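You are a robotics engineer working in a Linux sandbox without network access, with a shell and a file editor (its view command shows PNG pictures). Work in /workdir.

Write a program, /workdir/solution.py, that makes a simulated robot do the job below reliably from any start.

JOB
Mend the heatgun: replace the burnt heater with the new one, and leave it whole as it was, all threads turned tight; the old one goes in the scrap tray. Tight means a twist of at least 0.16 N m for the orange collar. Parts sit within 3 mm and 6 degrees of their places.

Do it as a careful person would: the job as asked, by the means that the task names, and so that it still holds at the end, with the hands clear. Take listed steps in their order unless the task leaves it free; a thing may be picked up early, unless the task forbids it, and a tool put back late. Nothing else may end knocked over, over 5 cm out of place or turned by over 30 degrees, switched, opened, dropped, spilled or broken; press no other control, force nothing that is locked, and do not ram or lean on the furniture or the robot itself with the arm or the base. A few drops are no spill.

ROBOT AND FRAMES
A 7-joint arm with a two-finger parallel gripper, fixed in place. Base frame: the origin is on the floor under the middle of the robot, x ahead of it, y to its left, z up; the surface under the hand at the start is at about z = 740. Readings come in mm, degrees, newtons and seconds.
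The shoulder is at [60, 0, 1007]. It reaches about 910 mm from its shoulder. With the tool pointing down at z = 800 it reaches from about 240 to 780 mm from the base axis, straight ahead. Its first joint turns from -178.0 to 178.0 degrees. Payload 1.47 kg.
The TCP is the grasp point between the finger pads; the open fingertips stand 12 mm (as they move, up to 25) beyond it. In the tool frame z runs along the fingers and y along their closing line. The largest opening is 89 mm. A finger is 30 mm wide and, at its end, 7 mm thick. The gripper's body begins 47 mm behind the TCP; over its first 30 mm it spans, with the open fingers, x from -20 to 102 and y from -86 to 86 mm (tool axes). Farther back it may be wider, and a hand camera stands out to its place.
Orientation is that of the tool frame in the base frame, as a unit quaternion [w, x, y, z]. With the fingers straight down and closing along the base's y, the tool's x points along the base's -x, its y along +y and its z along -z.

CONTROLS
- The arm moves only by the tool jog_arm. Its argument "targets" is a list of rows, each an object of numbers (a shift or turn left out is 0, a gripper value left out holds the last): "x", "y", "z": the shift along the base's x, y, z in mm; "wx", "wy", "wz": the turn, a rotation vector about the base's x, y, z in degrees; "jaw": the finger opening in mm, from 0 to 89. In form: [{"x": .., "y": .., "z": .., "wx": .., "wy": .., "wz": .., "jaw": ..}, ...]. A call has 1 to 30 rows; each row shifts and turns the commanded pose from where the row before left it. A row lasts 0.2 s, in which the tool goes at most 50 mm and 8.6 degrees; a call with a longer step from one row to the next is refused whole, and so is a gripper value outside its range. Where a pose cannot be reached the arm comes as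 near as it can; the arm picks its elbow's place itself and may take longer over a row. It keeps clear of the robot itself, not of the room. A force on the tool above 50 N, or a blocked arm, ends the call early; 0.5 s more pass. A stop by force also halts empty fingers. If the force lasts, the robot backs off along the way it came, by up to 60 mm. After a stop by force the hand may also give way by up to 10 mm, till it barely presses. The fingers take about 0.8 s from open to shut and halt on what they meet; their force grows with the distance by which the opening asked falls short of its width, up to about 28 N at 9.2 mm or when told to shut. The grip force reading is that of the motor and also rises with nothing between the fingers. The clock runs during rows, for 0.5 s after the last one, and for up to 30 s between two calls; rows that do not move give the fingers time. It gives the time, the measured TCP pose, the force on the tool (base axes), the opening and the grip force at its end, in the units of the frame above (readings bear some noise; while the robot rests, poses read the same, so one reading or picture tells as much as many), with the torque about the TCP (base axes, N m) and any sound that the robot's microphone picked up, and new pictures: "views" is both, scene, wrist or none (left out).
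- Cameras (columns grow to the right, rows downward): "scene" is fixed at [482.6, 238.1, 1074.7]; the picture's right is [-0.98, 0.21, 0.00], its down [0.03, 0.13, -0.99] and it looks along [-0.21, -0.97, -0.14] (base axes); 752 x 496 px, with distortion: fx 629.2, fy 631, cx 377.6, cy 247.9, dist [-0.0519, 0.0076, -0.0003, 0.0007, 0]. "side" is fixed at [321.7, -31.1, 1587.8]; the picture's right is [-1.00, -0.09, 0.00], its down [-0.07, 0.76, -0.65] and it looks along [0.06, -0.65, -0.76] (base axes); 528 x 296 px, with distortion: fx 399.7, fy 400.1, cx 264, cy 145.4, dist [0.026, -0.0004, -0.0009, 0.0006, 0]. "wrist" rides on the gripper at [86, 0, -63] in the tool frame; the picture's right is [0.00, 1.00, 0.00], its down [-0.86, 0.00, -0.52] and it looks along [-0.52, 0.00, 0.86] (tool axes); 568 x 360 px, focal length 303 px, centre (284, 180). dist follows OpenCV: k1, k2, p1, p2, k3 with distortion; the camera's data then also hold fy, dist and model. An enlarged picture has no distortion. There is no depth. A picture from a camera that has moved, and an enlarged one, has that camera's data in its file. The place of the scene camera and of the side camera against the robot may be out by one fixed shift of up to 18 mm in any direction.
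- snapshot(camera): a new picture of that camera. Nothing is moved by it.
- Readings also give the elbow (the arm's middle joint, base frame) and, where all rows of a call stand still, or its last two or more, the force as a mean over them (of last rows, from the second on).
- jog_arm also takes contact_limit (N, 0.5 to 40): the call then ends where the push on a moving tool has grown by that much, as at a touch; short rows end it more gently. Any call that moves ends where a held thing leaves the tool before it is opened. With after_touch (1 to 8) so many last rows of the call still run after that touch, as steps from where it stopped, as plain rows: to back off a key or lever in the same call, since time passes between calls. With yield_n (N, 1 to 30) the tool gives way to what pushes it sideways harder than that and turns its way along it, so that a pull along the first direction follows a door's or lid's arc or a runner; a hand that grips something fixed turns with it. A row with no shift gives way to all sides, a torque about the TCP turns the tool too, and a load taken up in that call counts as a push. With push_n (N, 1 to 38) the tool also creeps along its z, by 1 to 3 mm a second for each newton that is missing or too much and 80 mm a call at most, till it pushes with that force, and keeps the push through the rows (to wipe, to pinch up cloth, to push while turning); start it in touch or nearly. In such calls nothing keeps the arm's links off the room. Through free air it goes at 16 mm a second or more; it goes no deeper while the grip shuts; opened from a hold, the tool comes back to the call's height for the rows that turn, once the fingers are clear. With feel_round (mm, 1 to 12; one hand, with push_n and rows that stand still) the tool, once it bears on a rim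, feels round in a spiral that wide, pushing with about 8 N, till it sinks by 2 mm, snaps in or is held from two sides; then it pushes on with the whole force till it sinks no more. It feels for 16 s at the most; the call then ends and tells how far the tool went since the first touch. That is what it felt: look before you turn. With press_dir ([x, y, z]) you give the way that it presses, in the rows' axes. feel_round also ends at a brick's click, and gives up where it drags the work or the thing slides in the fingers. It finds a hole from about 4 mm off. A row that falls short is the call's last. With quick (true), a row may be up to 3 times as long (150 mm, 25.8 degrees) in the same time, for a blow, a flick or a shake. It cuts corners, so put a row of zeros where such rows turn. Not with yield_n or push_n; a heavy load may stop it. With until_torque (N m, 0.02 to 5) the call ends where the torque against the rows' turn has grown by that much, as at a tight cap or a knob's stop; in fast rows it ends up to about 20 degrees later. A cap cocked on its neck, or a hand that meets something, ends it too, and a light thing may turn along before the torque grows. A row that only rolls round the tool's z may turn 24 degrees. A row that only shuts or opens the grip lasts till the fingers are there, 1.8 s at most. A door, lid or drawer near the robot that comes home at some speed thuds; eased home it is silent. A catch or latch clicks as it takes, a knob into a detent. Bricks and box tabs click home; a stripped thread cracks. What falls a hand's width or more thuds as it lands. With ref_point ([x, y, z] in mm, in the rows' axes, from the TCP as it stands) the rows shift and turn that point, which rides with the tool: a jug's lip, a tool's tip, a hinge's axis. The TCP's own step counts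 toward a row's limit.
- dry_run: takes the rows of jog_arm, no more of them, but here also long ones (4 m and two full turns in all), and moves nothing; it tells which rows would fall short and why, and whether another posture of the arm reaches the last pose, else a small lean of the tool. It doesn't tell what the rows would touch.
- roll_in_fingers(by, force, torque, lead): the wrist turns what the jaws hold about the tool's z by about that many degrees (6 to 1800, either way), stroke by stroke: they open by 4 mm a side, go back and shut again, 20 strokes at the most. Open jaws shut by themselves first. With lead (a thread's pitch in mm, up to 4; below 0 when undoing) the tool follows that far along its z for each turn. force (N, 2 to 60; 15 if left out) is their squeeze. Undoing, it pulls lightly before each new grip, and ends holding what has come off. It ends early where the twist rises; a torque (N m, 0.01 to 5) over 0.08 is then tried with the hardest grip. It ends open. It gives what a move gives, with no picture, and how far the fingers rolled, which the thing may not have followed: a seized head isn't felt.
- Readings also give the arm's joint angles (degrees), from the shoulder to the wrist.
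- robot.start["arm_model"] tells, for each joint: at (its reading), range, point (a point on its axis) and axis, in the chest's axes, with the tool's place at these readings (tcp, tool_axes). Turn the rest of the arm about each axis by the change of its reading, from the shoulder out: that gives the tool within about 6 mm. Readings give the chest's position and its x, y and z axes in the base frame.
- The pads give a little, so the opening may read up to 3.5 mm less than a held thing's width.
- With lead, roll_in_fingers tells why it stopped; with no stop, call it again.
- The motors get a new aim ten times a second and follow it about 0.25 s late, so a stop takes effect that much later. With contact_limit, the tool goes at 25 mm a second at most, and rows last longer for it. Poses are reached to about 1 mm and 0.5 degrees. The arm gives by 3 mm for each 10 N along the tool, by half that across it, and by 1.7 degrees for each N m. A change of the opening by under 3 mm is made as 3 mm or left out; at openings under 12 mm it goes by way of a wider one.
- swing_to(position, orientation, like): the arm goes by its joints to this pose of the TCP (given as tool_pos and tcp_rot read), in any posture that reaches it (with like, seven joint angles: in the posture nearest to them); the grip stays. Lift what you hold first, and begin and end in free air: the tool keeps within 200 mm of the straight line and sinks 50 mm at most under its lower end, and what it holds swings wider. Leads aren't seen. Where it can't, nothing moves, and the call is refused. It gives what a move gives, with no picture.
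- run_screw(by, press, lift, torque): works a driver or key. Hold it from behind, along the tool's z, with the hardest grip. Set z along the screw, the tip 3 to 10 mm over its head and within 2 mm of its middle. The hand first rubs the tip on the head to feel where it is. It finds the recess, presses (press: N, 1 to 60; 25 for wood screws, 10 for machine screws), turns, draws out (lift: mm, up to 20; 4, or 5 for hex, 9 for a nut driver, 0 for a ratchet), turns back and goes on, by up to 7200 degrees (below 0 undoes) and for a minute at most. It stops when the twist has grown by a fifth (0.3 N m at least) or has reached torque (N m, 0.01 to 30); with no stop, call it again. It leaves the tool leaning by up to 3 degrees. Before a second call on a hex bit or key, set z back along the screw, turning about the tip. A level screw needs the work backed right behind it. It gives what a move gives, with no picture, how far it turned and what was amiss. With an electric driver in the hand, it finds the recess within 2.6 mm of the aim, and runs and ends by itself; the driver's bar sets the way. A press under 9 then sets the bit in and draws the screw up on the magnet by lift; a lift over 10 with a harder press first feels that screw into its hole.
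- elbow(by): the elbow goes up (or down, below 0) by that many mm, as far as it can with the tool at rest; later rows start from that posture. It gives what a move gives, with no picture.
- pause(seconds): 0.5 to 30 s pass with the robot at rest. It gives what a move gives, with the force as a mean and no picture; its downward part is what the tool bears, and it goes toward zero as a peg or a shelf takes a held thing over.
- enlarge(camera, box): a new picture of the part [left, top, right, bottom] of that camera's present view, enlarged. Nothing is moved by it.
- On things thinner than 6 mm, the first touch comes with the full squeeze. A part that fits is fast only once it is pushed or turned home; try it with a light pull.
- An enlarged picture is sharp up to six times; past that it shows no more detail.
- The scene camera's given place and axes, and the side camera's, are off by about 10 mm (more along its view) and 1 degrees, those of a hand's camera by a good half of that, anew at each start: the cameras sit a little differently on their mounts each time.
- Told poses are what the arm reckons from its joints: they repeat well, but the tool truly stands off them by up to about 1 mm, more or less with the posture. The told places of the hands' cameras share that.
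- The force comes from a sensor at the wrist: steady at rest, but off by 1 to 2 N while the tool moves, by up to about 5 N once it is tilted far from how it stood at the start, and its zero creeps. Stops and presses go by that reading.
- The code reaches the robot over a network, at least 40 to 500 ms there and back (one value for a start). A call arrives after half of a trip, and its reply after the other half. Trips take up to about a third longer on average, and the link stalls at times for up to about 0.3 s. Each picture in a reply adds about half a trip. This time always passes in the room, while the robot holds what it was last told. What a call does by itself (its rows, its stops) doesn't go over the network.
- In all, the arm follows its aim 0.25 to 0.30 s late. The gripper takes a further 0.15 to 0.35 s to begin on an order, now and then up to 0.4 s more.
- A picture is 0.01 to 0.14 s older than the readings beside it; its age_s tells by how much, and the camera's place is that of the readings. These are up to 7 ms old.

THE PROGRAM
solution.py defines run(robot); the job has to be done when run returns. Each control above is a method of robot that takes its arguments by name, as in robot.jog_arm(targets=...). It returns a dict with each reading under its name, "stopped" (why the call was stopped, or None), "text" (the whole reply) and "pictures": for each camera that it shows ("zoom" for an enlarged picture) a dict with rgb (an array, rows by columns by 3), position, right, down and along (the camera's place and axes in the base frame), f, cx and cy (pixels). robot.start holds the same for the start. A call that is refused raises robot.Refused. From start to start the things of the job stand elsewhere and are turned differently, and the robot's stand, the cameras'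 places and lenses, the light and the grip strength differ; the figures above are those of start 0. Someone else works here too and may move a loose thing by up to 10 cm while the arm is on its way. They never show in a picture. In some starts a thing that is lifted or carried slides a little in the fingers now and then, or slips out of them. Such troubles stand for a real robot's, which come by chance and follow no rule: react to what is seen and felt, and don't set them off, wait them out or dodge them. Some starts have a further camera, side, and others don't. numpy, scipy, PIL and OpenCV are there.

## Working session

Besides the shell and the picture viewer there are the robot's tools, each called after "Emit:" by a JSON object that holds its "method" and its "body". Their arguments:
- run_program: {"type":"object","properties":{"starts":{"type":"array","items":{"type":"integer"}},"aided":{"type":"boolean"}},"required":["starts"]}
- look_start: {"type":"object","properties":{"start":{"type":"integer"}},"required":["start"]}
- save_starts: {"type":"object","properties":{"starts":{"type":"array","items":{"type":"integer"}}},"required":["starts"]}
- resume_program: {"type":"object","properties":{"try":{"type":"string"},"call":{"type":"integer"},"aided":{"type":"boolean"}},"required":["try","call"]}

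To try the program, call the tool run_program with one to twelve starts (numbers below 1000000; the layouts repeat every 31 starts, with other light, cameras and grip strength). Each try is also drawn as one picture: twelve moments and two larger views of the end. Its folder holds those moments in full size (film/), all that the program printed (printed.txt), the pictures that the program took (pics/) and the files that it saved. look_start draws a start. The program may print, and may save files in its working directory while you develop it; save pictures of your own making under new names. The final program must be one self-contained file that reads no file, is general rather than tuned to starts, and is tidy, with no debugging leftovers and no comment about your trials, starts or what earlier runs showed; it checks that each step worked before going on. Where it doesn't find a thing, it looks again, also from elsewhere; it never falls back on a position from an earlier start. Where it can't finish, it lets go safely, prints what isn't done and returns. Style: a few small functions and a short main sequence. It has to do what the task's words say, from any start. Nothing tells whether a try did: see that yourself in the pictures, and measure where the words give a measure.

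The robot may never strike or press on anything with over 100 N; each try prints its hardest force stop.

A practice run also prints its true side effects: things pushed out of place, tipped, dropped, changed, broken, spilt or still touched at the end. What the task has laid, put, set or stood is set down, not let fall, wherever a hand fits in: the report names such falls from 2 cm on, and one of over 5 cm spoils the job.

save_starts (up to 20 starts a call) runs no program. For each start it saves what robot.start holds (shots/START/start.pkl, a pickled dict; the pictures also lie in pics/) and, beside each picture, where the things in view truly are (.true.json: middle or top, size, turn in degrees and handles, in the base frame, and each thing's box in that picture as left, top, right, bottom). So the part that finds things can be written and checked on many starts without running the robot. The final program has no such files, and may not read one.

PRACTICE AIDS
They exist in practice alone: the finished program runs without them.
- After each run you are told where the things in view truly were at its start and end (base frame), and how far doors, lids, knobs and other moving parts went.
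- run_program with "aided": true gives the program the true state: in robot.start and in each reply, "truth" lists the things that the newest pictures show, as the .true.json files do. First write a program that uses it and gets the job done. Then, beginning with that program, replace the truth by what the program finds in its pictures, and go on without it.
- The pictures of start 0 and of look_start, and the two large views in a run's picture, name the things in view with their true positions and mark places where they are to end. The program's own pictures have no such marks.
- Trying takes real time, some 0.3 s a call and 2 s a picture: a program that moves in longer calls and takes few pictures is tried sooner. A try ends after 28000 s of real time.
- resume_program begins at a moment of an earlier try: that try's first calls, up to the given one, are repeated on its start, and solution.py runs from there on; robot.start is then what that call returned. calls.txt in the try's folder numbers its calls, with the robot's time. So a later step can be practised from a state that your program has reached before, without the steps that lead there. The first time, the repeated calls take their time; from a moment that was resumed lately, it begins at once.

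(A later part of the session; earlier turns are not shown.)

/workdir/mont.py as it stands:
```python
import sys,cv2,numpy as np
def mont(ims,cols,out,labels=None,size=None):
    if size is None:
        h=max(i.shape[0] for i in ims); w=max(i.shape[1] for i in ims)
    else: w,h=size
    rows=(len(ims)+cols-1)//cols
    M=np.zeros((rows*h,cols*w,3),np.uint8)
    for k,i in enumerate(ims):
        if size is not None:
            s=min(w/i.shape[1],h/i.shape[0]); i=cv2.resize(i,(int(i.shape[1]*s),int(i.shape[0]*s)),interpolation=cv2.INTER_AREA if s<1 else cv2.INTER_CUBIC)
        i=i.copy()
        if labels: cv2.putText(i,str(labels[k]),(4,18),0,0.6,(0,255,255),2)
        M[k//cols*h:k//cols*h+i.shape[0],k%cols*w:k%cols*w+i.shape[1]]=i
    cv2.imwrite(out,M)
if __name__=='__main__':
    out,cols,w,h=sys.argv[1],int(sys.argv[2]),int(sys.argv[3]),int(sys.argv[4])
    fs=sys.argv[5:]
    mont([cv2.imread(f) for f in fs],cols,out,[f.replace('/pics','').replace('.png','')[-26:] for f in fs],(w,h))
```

```bash
cd /workdir && python3 mont.py v/m1.png 3 568 360 runs/027_start1/fit055.jpg runs/027_start1/fit056.jpg runs/027_start1/fit059.jpg; grep -h "resting_pose\|look_again" runs/02[67]_*/out.txt | sed 's/.* \(resting_pose\|look_again\) \(.*\) s\(0\.[0-9]*\) .*ERR \[ *\([-0-9.]*\) *\([-0-9.]*\).*/\1|\2|\3|\4|\5/' | awk -F'|' 'NF==5{e=sqrt($4*$4+$5*$5); k=$1" "$2" "(e<8?"true":"false"); s[k]=s[k]" "$3} END{for(k in s) print k":"s[k]}' | sort
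```

```text
look_again barrel with the collar false: 0.12
look_again barrel with the collar true: 0.51 0.51 0.51 0.54 0.53 0.51 0.52 0.50 0.50
look_again new heater true: 0.46 0.34 0.47 0.34 0.44 0.30 0.53 0.29 0.47 0.34 0.52 0.35 0.51 0.34 0.41 0.51 0.30
look_again sleeve with the spacer true: 0.57 0.55 0.48 0.58 0.54 0.56 0.53 0.52 0.51
resting_pose barrel with the collar false: 0.30 0.14 0.21 0.14
resting_pose barrel with the collar true: 0.63 0.64 0.59 0.45 0.64 0.63 0.64 0.57 0.61
resting_pose burnt heater false: 0.19 0.11 0.06 0.04 0.06 0.09 0.22 0.10 0.04 0.04 0.06 0.07 0.06 0.08 0.07
resting_pose burnt heater true: 0.38 0.19 0.26 0.28 0.31 0.39 0.34 0.30 0.28 0.45 0.32
resting_pose new heater false: 0.18 0.12 0.27 0.16 0.23 0.06 0.09 0.04 0.20 0.17 0.11 0.20 0.09 0.13 0.09 0.20 0.12 0.09
resting_pose new heater true: 0.43 0.42 0.44 0.45 0.46 0.48 0.26 0.36 0.42 0.45 0.47 0.44 0.42 0.42 0.47 0.42 0.44 0.47 0.46 0.46 0.45 0.43 0.44 0.49 0.47 0.42
resting_pose sleeve with the spacer false: 0.10
resting_pose sleeve with the spacer true: 0.03 0.51 0.24 0.56 0.09 0.56 0.01 0.56 0.58 0.19 0.33 0.23 0.50 0.00 0.54
```

View /workdir/v/m1.png

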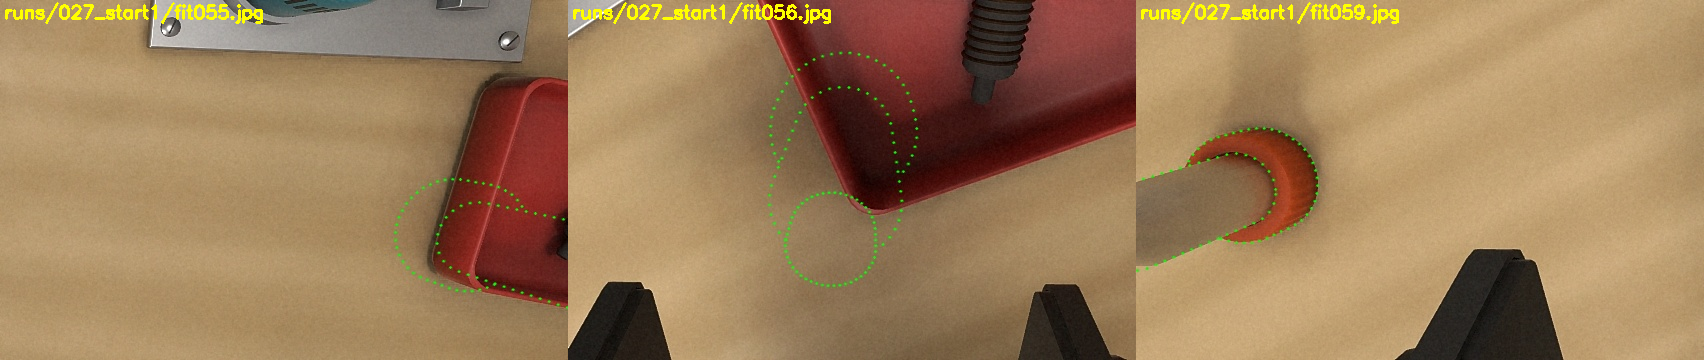

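```bash
cd /workdir && grep -H "resting_pose \(burnt\|sleeve\)" runs/02[67]_*/out.txt | sed 's/\/out.txt: *\(fit[0-9]*\) /\/\1.jpg /; s/  */ /g' | awk '{for(i=1;i<=NF;i++) if($i ~ /^s0\./ && substr($i,2)+0<0.34 && substr($i,2)+0>0.15) print}' | cut -c1-190 > /tmp/l.txt; cat /tmp/l.txt; python3 mont.py v/m1.png 4 426 270 $(cut -d' ' -f1 /tmp/l.txt | head -12)
```

```text
runs/026_start0/fit024.jpg #192 resting_pose burnt heater s0.19 foot[ 289.8 -708.8 757. ] moved[-0.2 -0.1 0. ] turn1.0 ERR [205.1 -53.9 -3.9] tilt 96.0/96
runs/026_start7/fit025.jpg #194 resting_pose burnt heater s0.19 foot[689.2 233.6 757. ] moved[-1.7 3.2 0. ] turn7.8 ERR [-0.3 0.2 -3.9] tilt 96.0/96
runs/026_start7/fit026.jpg #198 resting_pose burnt heater s0.26 foot[690.8 230.7 757. ] moved[-2. -1.1 0. ] turn4.3 ERR [ 0.7 -0.5 -3.9] tilt 96.0/96
runs/026_start7/fit031.jpg #206 resting_pose burnt heater s0.28 foot[689. 234.7 757. ] moved[-2. 4.4 0. ] turn9.2 ERR [-0.2 0.4 -3.9] tilt 96.0/96
runs/026_start8/fit023.jpg #194 resting_pose burnt heater s0.22 foot[ 378. -541.9 757. ] moved[0.4 0.3 0. ] turn1.1 ERR [-10.2 87.7 -3.9] tilt 96.0/96
runs/026_start8/fit028.jpg #205 resting_pose burnt heater s0.31 foot[ 407. -675.4 757. ] moved[-2.4 0.3 0. ] turn8.0 ERR [ 1.5 0.6 -3.9] tilt 96.0/96
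runs/026_start8/fit057.jpg #314 resting_pose sleeve with the spacer s0.24 foot[ 383.6 -325.3 740. ] moved[ 0.2 -0.5 0. ] turn0.0 ERR [-0.4 -0.3 0. ] tilt 0.0/0
runs/027_start11/fit024.jpg #197 resting_pose burnt heater s0.30 foot[656.4 249.4 757. ] moved[-1.7 3.9 0. ] turn3.4 ERR [ 0.2 -0.4 -3.9] tilt 96.0/96
runs/027_start12/fit025.jpg #199 resting_pose burnt heater s0.28 foot[349. 594.9 757. ] moved[-2.9 0.9 0. ] turn5.8 ERR [-0.3 -0.1 -3.9] tilt 96.0/96
runs/027_start12/fit050.jpg #287 resting_pose sleeve with the spacer s0.19 foot[-45.9 444.4 740. ] moved[-0. 1. 0.] turn0.0 ERR [ 0.1 -0.6 0. ] tilt 0.0/0
runs/027_start12/fit051.jpg #291 resting_pose sleeve with the spacer s0.33 foot[-46.1 444.6 740. ] moved[-2.9 0.5 0. ] turn0.0 ERR [-0.1 -0.4 0. ] tilt 0.0/0
runs/027_start2/fit047.jpg #273 resting_pose sleeve with the spacer s0.23 foot[-69.2 440.3 740. ] moved[0.4 1. 0. ] turn0.0 ERR [-0.2 0.3 0. ] tilt 0.0/0
runs/027_start9/fit025.jpg #187 resting_pose burnt heater s0.32 foot[425.5 581.2 757. ] moved[-4.3 -0.5 0. ] turn2.7 ERR [ 0.3 -0.1 -3.9] tilt 96.0/96
```

View /workdir/v/m1.png

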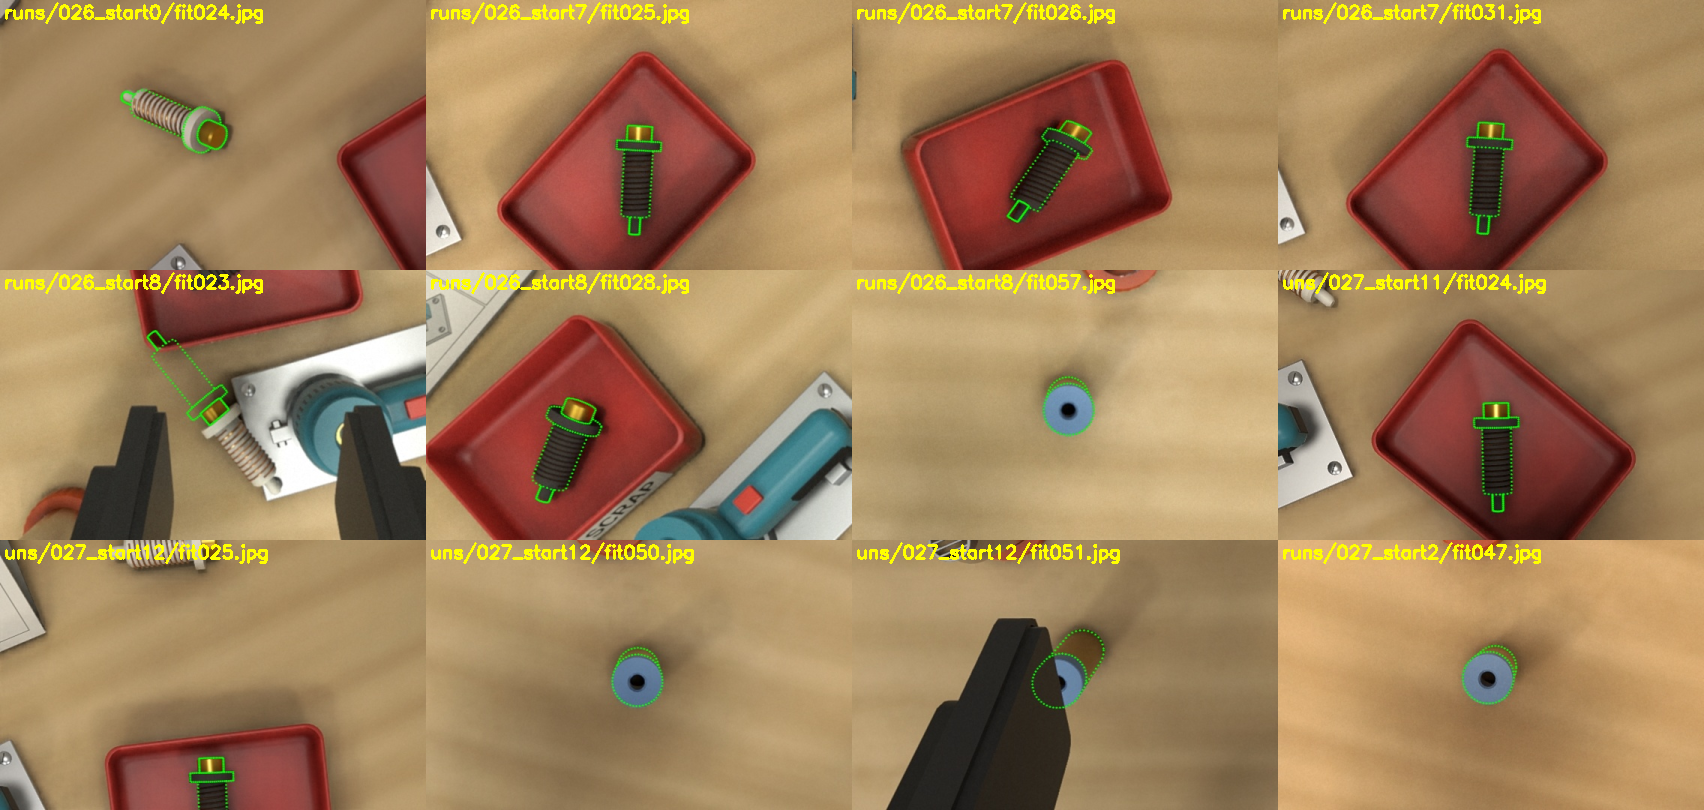

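```bash
cd /workdir && ls && wc -l src/*.py && cat src/a_arm.py src/b_see.py
```

```text
__pycache__
dev.py
ed.py
ex
kin.py
mk.sh
mont.py
mounts.pkl
off.py
pics
runs
shots
show.sh
solution.py
src
src_v1
start0
sum.sh
t1.py
t10.py
t11.py
t12.py
t13.py
t14.py
t2.py
t3.py
t4.py
t5.py
t6.py
t7.py
t8.py
t9.py
v
  179 src/a_arm.py
  205 src/b_see.py
  264 src/c_bench.py
  228 src/d_handle.py
  259 src/e_steps.py
 1135 total
"""Mend the heatgun: swap its burnt heater for the new one and screw it together again.

Lengths are in mm, angles in degrees, all in the base frame. A part is a solid of
revolution, and its pose is the middle of its foot and the direction of its axis.
"""
from collections import namedtuple

import cv2
import numpy as np
from scipy.optimize import least_squares, minimize
from scipy.spatial.transform import Rotation

UP = np.array([0.0, 0.0, 1.0])
FLAT = np.eye(3)[:2]
TABLE = 740.0
SOCKET = TABLE + 88     # face of the gun's socket
HIGH = TABLE + 275      # height at which the hand travels
TOP, SIDE = 10, 68      # lean of the hand when it works from above and from the side
MAST = 108              # bearing beyond which the robot's own mast is in the arm's way
FIRM = 0.35             # N m: the twist that the collar is given, well over the 0.16 asked
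TRAY_RIM = TABLE + 30
# the gun's plate, clamps and handle: from, to (along the handle), half width, height
GUN_BLOCKS = [(-52, 150, 45, 5), (-42, 0, 10, 32), (98, 122, 27, 32), (0, 150, 18, 68)]
CAMERA = np.array([86.0, 0.0, -63.0])
CAMERA_AXES = np.array([[0, 1, 0], [-0.856, 0, -0.517], [-0.517, 0, 0.856]]).T


class Trouble(Exception):
    """A step did not work out."""


# ---------------------------------------------------------------- geometry

def spin(vector):
    return Rotation.from_rotvec(vector, degrees=True).as_matrix()


def unit(vector):
    return vector / np.linalg.norm(vector)


def level(heading):
    return spin(heading * UP)[:, 0]


def heading_of(vector):
    return np.degrees(np.arctan2(vector[1], vector[0]))


def wrap(angle):
    return (angle + 180) % 360 - 180


def at(point, z):
    return np.array([point[0], point[1], z])


def aim(heading, lean=0.0):
    """Tool axes with the fingers leaning toward a heading and the camera on that side."""
    return spin(heading * UP) @ spin([0, -lean, 0]) @ np.diag([1.0, -1.0, -1.0])


def fingertip(opening):
    """How far the fingers end beyond the TCP; they swing on parallel links."""
    return np.sqrt(55 ** 2 - (opening / 2 - 9) ** 2) - 30


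# ---------------------------------------------------------------- the arm

class Arm:
    """The robot's controls, with the commanded pose (p, R) kept track of."""

    def __init__(self, robot):
        self.robot = robot
        self.shoulder = np.add(robot.start["chest position"], robot.start["arm_model"]["point"][1])
        self.read(robot.start)
        self.p, self.R = self.tcp, self.axes

    def read(self, reply):
        w, x, y, z = reply["tcp_rot"]
        self.tcp, self.axes = np.array(reply["tool_pos"]), Rotation.from_quat([x, y, z, w]).as_matrix()
        self.force, self.torque = np.array(reply["wrist_force"]), np.array(reply["ft_torque"])
        self.width, self.stopped, self.heard = reply["grip_width"], reply["stopped"], reply.get("heard")
        if self.stopped:
            self.p, self.R = self.tcp, self.axes
            if "left the tool" in self.stopped:
                raise Trouble("the part slipped out of the fingers")
        return not self.stopped

    def bearing(self, point):
        return heading_of(point - self.shoulder)

    def radius(self, point):
        return np.linalg.norm((point - self.shoulder)[:2])

    def polar(self, bearing, radius, z):
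        return at(self.shoulder + radius * level(bearing), z)

    def reaches(self, p, R):
        """Whether the wrist can stand there, given the lengths of the links, clear of the mast."""
        wrist = p - 247 * R[:, 2]
        along = (wrist - self.shoulder) @ R[:, 2]
        across = np.linalg.norm(np.cross(wrist - self.shoulder, R[:, 2]))
        return np.hypot(along, across - 76) < 640 and self.radius(wrist) > 300 and self.bearing(wrist) < MAST

    def follow(self, poses, jaw=None, **guards):
        """Jog through the poses, one row each; False if the arm was stopped."""
        rows = []
        for p, R in poses:
            shift = np.round(p - self.p, 1)
            turn = np.round(Rotation.from_matrix(R @ self.R.T).as_rotvec(degrees=True), 1)
            self.p, self.R = self.p + shift, spin(turn) @ self.R
            rows.append(dict(zip(("x", "y", "z", "wx", "wy", "wz"), [*shift.tolist(), *turn.tolist()])))
        if jaw is not None:
            rows[0]["jaw"] = float(jaw)
        return all(self.read(self.robot.jog_arm(targets=rows[i:i + 30], **guards))
                   for i in range(0, len(rows), 30))

    def move(self, p, R=None, step=25, **options):
        """Go straight to a pose; False if the arm was stopped."""
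        turn = np.zeros(3) if R is None else Rotation.from_matrix(R @ self.R.T).as_rotvec(degrees=True)
        count = int(max(np.linalg.norm(p - self.p) / step, np.linalg.norm(turn) / 7)) + 1
        shares = np.arange(1, count + 1) / count
        return self.follow([(self.p + s * (p - self.p), spin(s * turn) @ self.R) for s in shares], **options)

    def go(self, p, R=None, **options):
        """Go straight to a pose through free air."""
        if not self.move(p, R, **options) or np.linalg.norm(self.tcp - p) > 8:
            self.p, self.R = self.tcp, self.axes
            raise Trouble("the arm did not get where it was sent")

    def settle(self, p):
        """Take out what the joints' friction leaves of the way to a point close by."""
        for _ in range(3):
            if np.linalg.norm(p - self.tcp) > 0.5:
                self.move(self.p + 0.8 * (p - self.tcp))

    def jaw(self, opening):
        self.read(self.robot.jog_arm(targets=[{"jaw": float(opening)}, {}, {}]))
        return self.width

    def open(self, by=16):
        self.jaw(min(self.width + by, 89))

    def above(self, p, R):
        """The point at travelling height from which a pose is approached."""
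        top = at(p, max(p[2], HIGH))
        while self.radius(top) > 500 and not self.reaches(top, R):
            top = top - 10 * level(self.bearing(top))
        return top

    def rise(self):
        """Back out of the work and up to travelling height."""
        if self.p[2] < HIGH - 5:
            lift = self.p + min(70, HIGH - self.p[2]) * unit(UP - self.R[:, 2] * (self.R[2, 2] > -0.97))
            self.go(lift, step=15)
            self.go(self.above(lift, self.R))

    def swing(self, p, R):
        """Go by the joints through free air, into the arm's plain elbow-up posture."""
        x, y, z, w = Rotation.from_matrix(R).as_quat().tolist()
        base = self.bearing(p - 247 * R[:, 2])
        lean = np.degrees(np.arctan2(R[2, 0], -R[2, 2]))
        like = [base, 20, 0, 100, 0, 70 - 1.7 * lean, wrap(base - heading_of(R[:, 1]) - 90)]
        try:
            reply = self.robot.swing_to(position=p.tolist(), orientation=[w, x, y, z], like=[float(q) for q in like])
        except self.robot.Refused:
            return self.go(p, R)
        if not self.read(reply):
            raise Trouble("the arm was stopped on its way")
        self.p, self.R = p, R

    def travel(self, p, R, jaw=None):
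        """Go to a pose by way of the travelling height; a hand that keeps its attitude goes straight."""
        plain = R[2, 2] < -0.97 and self.R[2, 2] < -0.97 and R[:, 1] @ self.R[:, 1] > 0.3
        if not plain or np.linalg.norm((p - self.p)[:2]) > 6:
            self.rise()
            (self.go if plain else self.swing)(self.above(p, R), R)
        self.go(p, R, jaw=jaw)


# ---------------------------------------------------------------- pictures and models

Pose = namedtuple("Pose", "foot axis")
# bands: (from, to, radius, colour) along the axis; the search goes by the colour of the first.
# seat: the height of its foot in the gun.
# grip, width, jaw: how far over its foot it is taken from above, its width there, and the opening asked.
# lying: the height of its foot when it lies on its side, and by how much its axis then dips.
Part = namedtuple("Part", "name bands seat grip width jaw lying")
NEW = Part("new heater", [(0, 10, 8.5, "brass"), (10, 16, 15.2, "white"), (16, 61.5, 9.9, "coil"),
                          (61.5, 74.5, 3.7, "white")], SOCKET - 10, 48, 22, 0, (17, 6))
OLD = NEW._replace(name="burnt heater", bands=NEW.bands[:1] + [(*band[:3], "black") for band in NEW.bands[1:]])
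SLEEVE = Part("sleeve", [(0, 50, 14.7, "brown")], SOCKET + 6, 40, 30.5, 25, (15, 0))
SPACER = Part("spacer", [(0, 11, 15.2, "blue")], SOCKET + 56, 28.5, 31, 0, (15, 0))
STACK = Part("sleeve with the spacer", [(50, 61, 15.2, "blue")] + SLEEVE.bands, SLEEVE.seat, 43, 31, 25, None)
COLLAR = Part("collar", [(0, 17, 28.5, "orange")], SOCKET - 9, 25, 57, 0, None)
BARREL = Part("barrel with the collar", COLLAR.bands + [(17, 77, 18.8, "any"), (92, 100, 11, "any")],
              SOCKET, 60, 38, 0, None)
LIFTED = COLLAR._replace(bands=[(-11, 6, 28.5, "orange")])   # the collar as it hangs from the lifted barrel

# hue, half its range and least saturation
HUES = {"orange": (-33, 20, 0.45), "red": (0, 13, 0.4), "teal": (172, 18, 0.3), "blue": (130, 25, 0.14),
        "brass": (-75, 15, 0.75), "brown": (-66, 15, 0.55), "wood": (-65, 18, 0.2)}
RING = np.column_stack([f(np.radians(np.arange(0, 360, 10))) for f in (np.cos, np.sin)])


def logs(rgb):
    return np.log(cv2.GaussianBlur(rgb.astype(np.float32), (0, 0), 0.8) + 4)


def wood_colour(rgb):
    """The bench's colour, against which all other colours are judged."""
    light = logs(rgb)
    red, blue = light[..., 0] - light[..., 1], light[..., 2] - light[..., 1]
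    wood = (red > 0) & (red < 0.45) & (blue < -0.2) & (blue > -0.8) & (light[..., 1] > 3.8)
    return np.median(light[wood], axis=0)


def ramp(value, width):
    return np.clip(0.5 + value / width, 0, 1)


def sample(image, pixels):
    return cv2.remap(image, pixels[None].astype(np.float32), None, cv2.INTER_LINEAR,
                     borderMode=cv2.BORDER_REPLICATE)[0]


class View:
    """One picture of the hand camera. `mount` is the shift and turn by which its told place is off."""

    def __init__(self, picture, wood, mount):
        self.picture, self.f, self.centre = picture, picture["f"], np.array([picture["cx"], picture["cy"]])
        self.remount(mount)
        light = logs(picture["rgb"]) - wood
        red, blue = light[..., 0] - light[..., 1] + 0.15, light[..., 2] - light[..., 1] - 0.32
        self.hue, self.sat, self.light = np.degrees(np.arctan2(blue, red)), np.hypot(red, blue), light[..., 1]
        self.tone = np.dstack([red, blue, 0.4 * self.light])

    def remount(self, mount):
        told = np.column_stack([self.picture[name] for name in ("right", "down", "along")])
        self.eye, self.axes = self.picture["position"] + told @ mount[:3], told @ spin(mount[3:])

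    def pixels(self, points):
        local = (points - self.eye) @ self.axes
        return self.centre + self.f * local[..., :2] / np.maximum(local[..., 2:], 1)

    def points(self, pixels, z):
        """Where the rays through these pixels meet the level z."""
        flat = (pixels - self.centre) / self.f
        rays = flat @ self.axes[:, :2].T + self.axes[:, 2]
        return self.eye + rays * (z - self.eye[2]) / np.minimum(rays[..., 2:], -0.05)

    def scale(self, point):
        return self.f / ((point - self.eye) @ self.axes[:, 2])

    def colour(self, name):
        """How much each pixel has this colour, from 0 to 1."""
        if name == "any":
            return np.ones_like(self.light)
        if name == "black":
            return ramp(-1.4 - self.light, 0.4)
        lit = ramp(self.light + (1.0 if name in ("white", "coil") else 1.7), 0.3)
        if name in ("white", "coil"):
            return ramp(0.24 - self.sat, 0.12) * lit
        hue, spread, least = HUES[name]
        return ramp(spread - abs(wrap(self.hue - hue)), 6) * ramp(self.sat - least, 0.1) * lit

    def blobs(self, name):
        """The largest patches of a colour, each as its pixels."""
        mask = cv2.morphologyEx((self.colour(name) > 0.5).astype(np.uint8), cv2.MORPH_OPEN, np.ones((3, 3)))
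        labels = cv2.connectedComponents(mask)[1]
        return [np.argwhere(labels == label)[:, ::-1].astype(np.float32)
                for label in np.argsort(-np.bincount(labels.ravel())[1:])[:5] + 1]


def centre_of(blob):
    return np.array(cv2.minEnclosingCircle(blob)[0])


def rims(band, pose):
    """Points on the two rims of a band."""
    across = unit(np.cross(pose.axis, [0.48, 0.6, 0.64]))
    ring = band[2] * RING @ np.array([across, np.cross(pose.axis, across)])
    return np.vstack([pose.foot + height * pose.axis + ring for height in band[:2]])


def outline(view, part, pose):
    """The visible edges of each band: its colour, the pixels, their outward normals and their spacing."""
    eye = (view.eye - pose.foot) @ pose.axis
    nearer, edges = [], []
    for band in sorted(part.bands, key=lambda band: max(band[0] - eye, eye - band[1])):
        hull = cv2.convexHull(view.pixels(rims(band, pose)).astype(np.float32))[:, 0]
        sides = np.roll(hull, -1, axis=0) - hull
        lengths = np.hypot(*sides.T) + 1e-6
        normals, ends = sides[:, ::-1] * [1, -1] / lengths[:, None], np.cumsum(lengths)
        along = np.interp(np.linspace(0.005, 0.995, 100) * ends[-1], np.r_[0, ends], np.arange(len(hull) + 1))
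        side = along.astype(int)
        pixels = hull[side] + (along - side)[:, None] * sides[side]
        seen = np.ones(len(pixels), bool)
        for other_normals, offsets in nearer:
            seen &= (pixels @ other_normals.T - offsets).max(axis=1) > 0
        nearer.append((normals, (normals * hull).sum(axis=1)))
        if seen.any():
            edges.append((band[3], pixels[seen], normals[side][seen], ends[-1] / 100))
    return edges


def matcher(view, part, point, reach):
    """A function that scores a pose from 0 to 1: right colour inside, an edge within `reach` of the outline."""
    scale = view.scale(point)
    gap = max(1.0, reach * scale)
    tone = cv2.GaussianBlur(view.tone, (0, 0), gap / 2)
    colours = {band[3]: view.colour(band[3]) for band in part.bands}
    if "coil" in colours:
        colours["coil"] = cv2.dilate(colours["coil"], np.ones((int(scale) * 2 + 1,) * 2))
    colours = {name: cv2.GaussianBlur(image, (0, 0), gap / 2) for name, image in colours.items()}

    def score(pose):
        scores, extents = [], []
        for colour, pixels, normals, spacing in outline(view, part, pose):
            change = sample(tone, pixels - gap * normals) - sample(tone, pixels + gap * normals)
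            change = np.linalg.norm(change, axis=1)
            inside = sample(colours[colour], pixels - (gap + 0.5 * scale) * normals)
            scores.append(np.mean(inside * change / (change + 0.2)))
            extents.append(spacing * len(pixels))
        mean = np.average(scores, weights=extents)
        return min(mean, 2.5 * min(scores)) if part is STACK else mean   # neither piece of the stack may be missing
    return score


def length(part):
    return max(band[1] for band in part.bands)


def middle(part, pose):
    return pose.foot + length(part) / 2 * pose.axis


def fit(view, part, pose, shifts, turns=()):
    """Shift and turn a pose along the given directions till it matches the picture; gives it and its score."""
    pivot, free = middle(part, pose), np.eye(len(shifts) + len(turns))

    def moved(x):
        turn = spin(x[len(shifts):] @ np.reshape(turns, (-1, 3)))
        return Pose(pivot + x[:len(shifts)] @ np.array(shifts) + turn @ (pose.foot - pivot), turn @ pose.axis)

    def cost(x):
        return (x @ x) * 2e-4 - score(moved(x))

    score = matcher(view, part, pivot, 3)
    best = min((a * free[0] + b * free[1] for a in range(-9, 10, 3) for b in range(-9, 10, 3)), key=cost)
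    for reach in (2.5, 1.0, 0.4):
        score = matcher(view, part, pivot, reach)
        simplex = best + 1.5 * reach * np.vstack([0 * free[0], free])
        best = minimize(cost, best, method="Nelder-Mead",
                        options=dict(initial_simplex=simplex, xatol=0.1 * reach, fatol=1e-3)).x
    return moved(best), matcher(view, part, pivot, 1.0)(moved(best))


def lying(part, centre, heading):
    """The pose of a part that lies on its side with its middle over a point."""
    height, dip = part.lying
    axis = spin(heading * UP) @ spin([0, dip, 0])[:, 0]
    return Pose(centre + height * UP - length(part) / 2 * at(axis, 0), axis)


def standing(pose):
    return pose.axis[2] > 0.7


def resting_pose(view, part):
    """The pose, standing or lying on the bench, in which the part best matches the picture, and its score."""
    rests = [Pose(TABLE * UP, UP)]
    if part.lying:
        rests += [lying(part, TABLE * UP, heading) for heading in range(0, 360, 10)]
    poses = []
    for blob in view.blobs(part.bands[0][3])[:3]:
        for foot, axis in rests:
            mark = foot + np.mean(part.bands[0][:2]) * axis
            poses.append(Pose(foot + view.points(centre_of(blob), mark[2]) - mark, axis))
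    if not poses:
        return None, 0
    pose = max(poses, key=matcher(view, part, poses[0].foot, 3))
    return fit(view, part, pose, FLAT, [] if standing(pose) else [UP])
```

```bash
cd /workdir && cat src/c_bench.py
```

```text
# ---------------------------------------------------------------- the bench as it is known

CELL, CELLS = 3.0, 400   # the map of the bench, centred on the gun
MATCH = 0.27             # least score of a part that counts as seen


class Job:
    """The arm, its camera, and what has been learnt about the bench."""

    def __init__(self, robot):
        self.robot, self.arm = robot, Arm(robot)
        self.lens = {key: robot.start["pictures"]["wrist"][key] for key in ("f", "cx", "cy")}
        self.wood, self.mount = None, np.zeros(6)
        self.gun = self.handle = self.tray = self.board = self.bare = None
        self.places = {}               # name of a part on the bench: the part and its pose
        self.held = self.hold = None   # the part in the fingers, and its pose in the tool's axes
        self.lain = None               # the tool's axes against the heading of a part that was taken lying

    def look(self, point=None, reach=60):
        """The hand camera's whole view, or an enlarged one that reaches so far round a point."""
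        if point is None:
            picture = self.robot.snapshot(camera="wrist")["pictures"]["wrist"]
        else:
            x, y, depth = CAMERA_AXES.T @ (self.arm.axes.T @ (point - self.arm.tcp) - CAMERA) - self.mount[:3]
            centre, scale = np.array([self.lens["cx"], self.lens["cy"]]), self.lens["f"] / max(depth, 50)
            half = centre * np.clip(reach * scale / centre[1], 0.17, 1)
            pixel = np.clip(centre + scale * np.array([x, y]), half, 2 * centre - half)
            box = np.r_[pixel - half, pixel + half].astype(int).tolist()
            picture = self.robot.enlarge(camera="wrist", box=box)["pictures"]["zoom"]
        return View(picture, wood_colour(picture["rgb"]) if self.wood is None else self.wood, self.mount)

    def overlook(self, point, distance=400):
        """The whole view from high above a point of the bench."""
        arm = self.arm
        R = aim(min(arm.bearing(point), MAST - 5), np.clip(arm.radius(point) / 18 - 8, 14, 40))
        camera = at(point, TABLE) - distance * R @ CAMERA_AXES @ unit([0, -0.12, 1])
        p = camera - R @ CAMERA
        arm.travel(arm.polar(min(arm.bearing(p), MAST - 5), np.clip(arm.radius(p), 400, 740), max(p[2], HIGH)), R)
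        return self.look()

    def lookouts(self, first):
        """Views of the place where a thing is expected, and then of the whole bench."""
        yield self.overlook(first)
        bearing = self.arm.bearing(self.gun)
        for distance, radii in ((480, (620,)), (380, (760, 480))):
            for radius in radii:
                for turn in (0, -22, 22):
                    yield self.overlook(self.arm.polar(bearing + turn, radius, TABLE), distance)

    def cells(self, points):
        return (points[..., :2] - self.gun[:2]) @ spin(self.handle * UP)[:2, :2] / CELL + CELLS / 2

    def on_gun(self, along, across):
        """The point of the bench that lies so far along the gun's handle, and so far behind it."""
        offset = np.stack([along, across, 0 * along], axis=-1)
        return at(self.gun, TABLE) + offset @ spin(self.handle * UP).T

    def grid(self):
        steps = (np.arange(CELLS) - CELLS / 2) * CELL
        return self.on_gun(*np.meshgrid(steps, steps))

    def heights(self, without=None):
        """The height of all known things over the map of the bench."""
        heights = TABLE + self.board

        def stamp(points, top):
            mask = np.zeros(heights.shape, np.uint8)
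            cv2.fillConvexPoly(mask, cv2.convexHull(np.round(self.cells(points)).astype(np.int32)), 1)
            heights[mask > 0] = np.maximum(heights[mask > 0], top)

        for start, end, half, top in GUN_BLOCKS:
            stamp(self.on_gun(np.array([start, start, end, end]), np.array([-half, half, -half, half])), TABLE + top)
        stamp(self.gun[:2] + 30 * RING, SOCKET)
        if self.tray is not None:
            stamp(self.tray, TABLE + 4)
            for side in zip(self.tray, np.roll(self.tray, 1, axis=0)):
                stamp(np.array(side), TRAY_RIM)
        for part, pose in self.places.values():
            for band in part.bands * (part is not without):
                stamp(rims(band, pose), rims(band, pose)[:, 2].max())
        return heights


def find_gun(job):
    """Look along the bench for the orange collar; gives its middle."""
    arm = job.arm
    bearing = min(arm.bearing(arm.p), MAST - 8)
    arm.go(at(arm.p, HIGH + 135), jaw=89)
    arm.go(arm.polar(bearing, 450, HIGH + 135))
    for turn in (0, 30, -30, 60, -60):
        if bearing + turn < MAST:
            arm.swing(arm.polar(bearing + turn, 500, HIGH + 215), aim(bearing + turn, 33))
            view = job.look()
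            job.wood = wood_colour(view.picture["rgb"])
            for blob in view.blobs("orange")[:3]:
                point = view.points(centre_of(blob), SOCKET)
                pose, score = fit(job.look(point, 70), COLLAR, Pose(at(point, COLLAR.seat), UP), FLAT)
                if score > MATCH and arm.radius(point) < 760:
                    return at(pose.foot, SOCKET)
    raise Trouble("the gun was not found")


def seated(job, part):
    return Pose(at(job.gun, part.seat), UP)


def calibrate(job):
    """Sight the collar from all round; that tells both where the gun is and how the camera sits on the hand."""
    def misses(x):
        errors = [x[:3] / 20, x[3:6] / 2]
        for view, seen in sightings:
            view.remount(x[:6])
            error = (at(x[6:], centre[2]) - view.eye) @ view.axes - seen
            errors.append(error - 0.8 * unit(seen) * (error @ unit(seen)))   # distances are the least sure
        return np.concatenate(errors)

    arm, sightings = job.arm, []
    bearing, radius = arm.bearing(job.gun), arm.radius(job.gun)
    for short, height, turn, lean in ((60, 100, 0, 30), (110, 0, 95, TOP), (20, -50, 100, TOP), (-25, -50, 0, TOP),
                                      (20, -50, -100, TOP), (110, 0, -95, TOP), (90, -30, 0, TOP), (150, 0, 0, 35)):
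        arm.go(arm.polar(bearing, radius - short, HIGH + height), aim(bearing + turn, lean))
        centre = middle(COLLAR, seated(job, COLLAR))
        view = job.look(centre, 55)
        pose, score = fit(view, COLLAR, seated(job, COLLAR), [*view.axes.T[:2], 2 * unit(centre - view.eye)])
        if score > MATCH:
            sightings.append((view, (middle(COLLAR, pose) - view.eye) @ view.axes))
            x = least_squares(misses, np.r_[job.mount, job.gun[:2]], loss="soft_l1", f_scale=0.5).x
            job.mount, job.gun = x[:6], at(x[6:], SOCKET)
    if len(sightings) < 6 or np.percentile(abs(misses(x)), 80) > 1.2:
        job.mount = np.zeros(6)
        raise Trouble("the views of the collar do not agree")


def outermost(job):
    """The outermost part that is seen on the gun, if there is any, and its pose."""
    job.arm.travel(job.gun + 135 * UP, aim(job.arm.bearing(job.gun), TOP), jaw=70)
    view = job.look(job.gun + 30 * UP, 55)
    for part in (COLLAR, STACK, SPACER, SLEEVE, OLD, NEW):
        pose, score = fit(view, part, seated(job, part), FLAT)
        if score > MATCH:
            return BARREL if part is COLLAR else part, pose
    return None, None


def seen_as(job, view, colours):
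    """The cells of the map that show one of these colours."""
    mask = sum(view.colour(name) for name in colours)
    return cv2.remap(mask, view.pixels(job.grid()).astype(np.float32), None, cv2.INTER_LINEAR) > 0.5


def survey(job):
    """Map the gun's handle, the leaflet's board behind it and the bare bench."""
    outward = level(job.arm.bearing(job.gun))
    views = [job.overlook(job.gun + offset * outward, 520) for offset in (110, -170)]
    teal = views[0].points(np.argwhere(views[0].colour("teal") > 0.5)[:, ::-1], TABLE + 55) - job.gun
    teal = teal[abs(np.hypot(*teal.T[:2]) - 85) < 35]
    if len(teal) < 100:
        raise Trouble("the gun's handle was not found")
    job.handle = heading_of(np.median(teal, axis=0))
    job.bare = np.any([seen_as(job, view, ["wood"]) for view in views], axis=0)
    low = np.any([seen_as(job, view, ["wood", "red", "orange"]) for view in views], axis=0)
    low[:CELLS // 2 + int(50 / CELL)] = True
    board = cv2.morphologyEx((~cv2.medianBlur(low.astype(np.uint8), 3).astype(bool)).astype(np.uint8),
                             cv2.MORPH_CLOSE, np.ones((3, 3)))
    board = cv2.morphologyEx(board, cv2.MORPH_OPEN, cv2.getStructuringElement(cv2.MORPH_ELLIPSE, (17, 17)))
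    job.board = np.minimum(2.2 * CELL * np.cumsum(board, axis=0), 270)
    job.tray = tray_in(views[0]) if tray_in(views[1]) is None else tray_in(views[1])


def tray_in(view):
    """The corners of the scrap tray's rim, if the view shows all of it."""
    for blob in view.blobs("red")[:2]:
        box = cv2.minAreaRect(view.points(blob, TRAY_RIM - 3)[:, :2].astype(np.float32))
        if np.allclose(sorted(box[1]), (110, 150), atol=16):
            return cv2.boxPoints(box)
    return None


def find_tray(job):
    first = job.on_gun(np.array(250), np.array(0)) if job.tray is None else at(job.tray.mean(axis=0), TABLE)
    for view in job.lookouts(first):
        job.tray = tray_in(view)
        if job.tray is not None:
            return at(job.tray.mean(axis=0), TABLE + 4)
    raise Trouble("the scrap tray was not found")


def spot(job, part, view):
    """The part's pose, if it rests on the bench within this view."""
    for blob in view.blobs(part.bands[0][3]):
        point = view.points(centre_of(blob), TABLE + 25)
        cell = job.cells(point).astype(int)
        if cell.min() >= 0 and cell.max() < CELLS and job.board[cell[1], cell[0]] < 120:
            pose, score = resting_pose(job.look(point, 90), part)
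            if score > MATCH and np.linalg.norm((middle(part, pose) - job.gun)[:2]) > 35:
                if len(part.bands) == 1 and not standing(pose) and pose.axis @ (pose.foot - job.arm.shoulder) < 0:
                    pose = Pose(pose.foot + length(part) * pose.axis, -pose.axis)   # either end will do as its foot
                job.places[part.name] = part, pose
                return pose
    return None


def find(job, part):
    """Look for a part where it was last, and then elsewhere."""
    known = job.places.pop(part.name, None)
    for view in job.lookouts(middle(*known) if known else job.on_gun(np.array(150), np.array(20))):
        pose = spot(job, part, view)
        if pose:
            return pose
    raise Trouble(f"the {part.name} was not found")


def free_spot(job, room, wish):
    """The bare, well reached point of the bench that is nearest to the wish and has this much room."""
    grid = job.grid()
    free = job.bare & (job.heights() < TABLE + 1)
    space = CELL * cv2.distanceTransform(cv2.medianBlur(free.astype(np.uint8), 3), cv2.DIST_L2, 3)
    x, y = (grid - job.arm.shoulder).transpose(2, 0, 1)[:2]
    reached = (abs(np.hypot(x, y) - 530) < 130) & (np.degrees(np.arctan2(y, x)) < MAST - 1)
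    cost = np.linalg.norm(grid - at(wish, TABLE), axis=2) + 10 * np.maximum(room - space, 0) + 1e4 * ~reached
    row, column = np.unravel_index(cost.argmin(), cost.shape)
    if space[row, column] < 45:
        raise Trouble("there is no free place on the bench")
    return grid[row, column]


def hand_points(opening):
    """Points that fill the hand, in the tool's axes."""
    inner, tip = opening / 2, fingertip(opening)
    blocks = [(-38, 38, 0, 50, -200, -77), (-58, -38, 0, 15, -130, -85), (64, 104, 0, 20, -85, -45),
              (-130, 50, 0, 70, -290, -215), (-20, 20, 0, inner + 42, -77, -47),
              (-15, 15, inner, inner + 7, tip - 22, tip), (-15, 15, inner, inner + 15, tip - 45, tip - 22),
              (-18, 18, inner, inner + 30, -47, tip - 45)]
    points = np.vstack([np.stack(np.meshgrid(*[np.linspace(a, b, int((b - a) / 9) + 2) for a, b in
                                               np.reshape(block, (3, 2))]), axis=-1).reshape(-1, 3)
                        for block in blocks])
    return np.vstack([points, points * [1, -1, 1]])


def approach(p, R):
    """The point from which the hand comes in to a pose near the bench."""
    return p + 70 * unit(UP - R[:, 2])


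def choose(job, options, without=None):
    """The cheapest of the options (cost, p, R, opening, ...) that is in reach and clear of things, or None."""
    arm, heights = job.arm, job.heights(without)
    maps = [cv2.dilate(heights, np.ones((size, size))) for size in (3, 9)]
    best, lowest = None, np.inf
    for option in sorted(options, key=lambda option: option[0]):
        cost, p, R, opening = option[:4]
        near = approach(p, R)
        if cost >= lowest:
            break
        if abs(wrap(heading_of(R[:, 1]) + 90 - arm.bearing(p))) < 160 and arm.reaches(p, R) and arm.reaches(near, R):
            path = np.vstack([np.linspace(p, near, 4), np.linspace(near, arm.above(near, R), 5)[1:]])
            points = (path[:, None] + hand_points(opening) @ R.T).reshape(-1, 3)
            column, row = np.clip(np.round(job.cells(points)).astype(int), 0, CELLS - 1).T
            clear, roomy = [(points[:, 2] - ground[row, column]).min() > 1 for ground in maps]
            if clear and cost + 3 * (not roomy) < lowest:
                best, lowest = option, cost + 3 * (not roomy)
    return best
```

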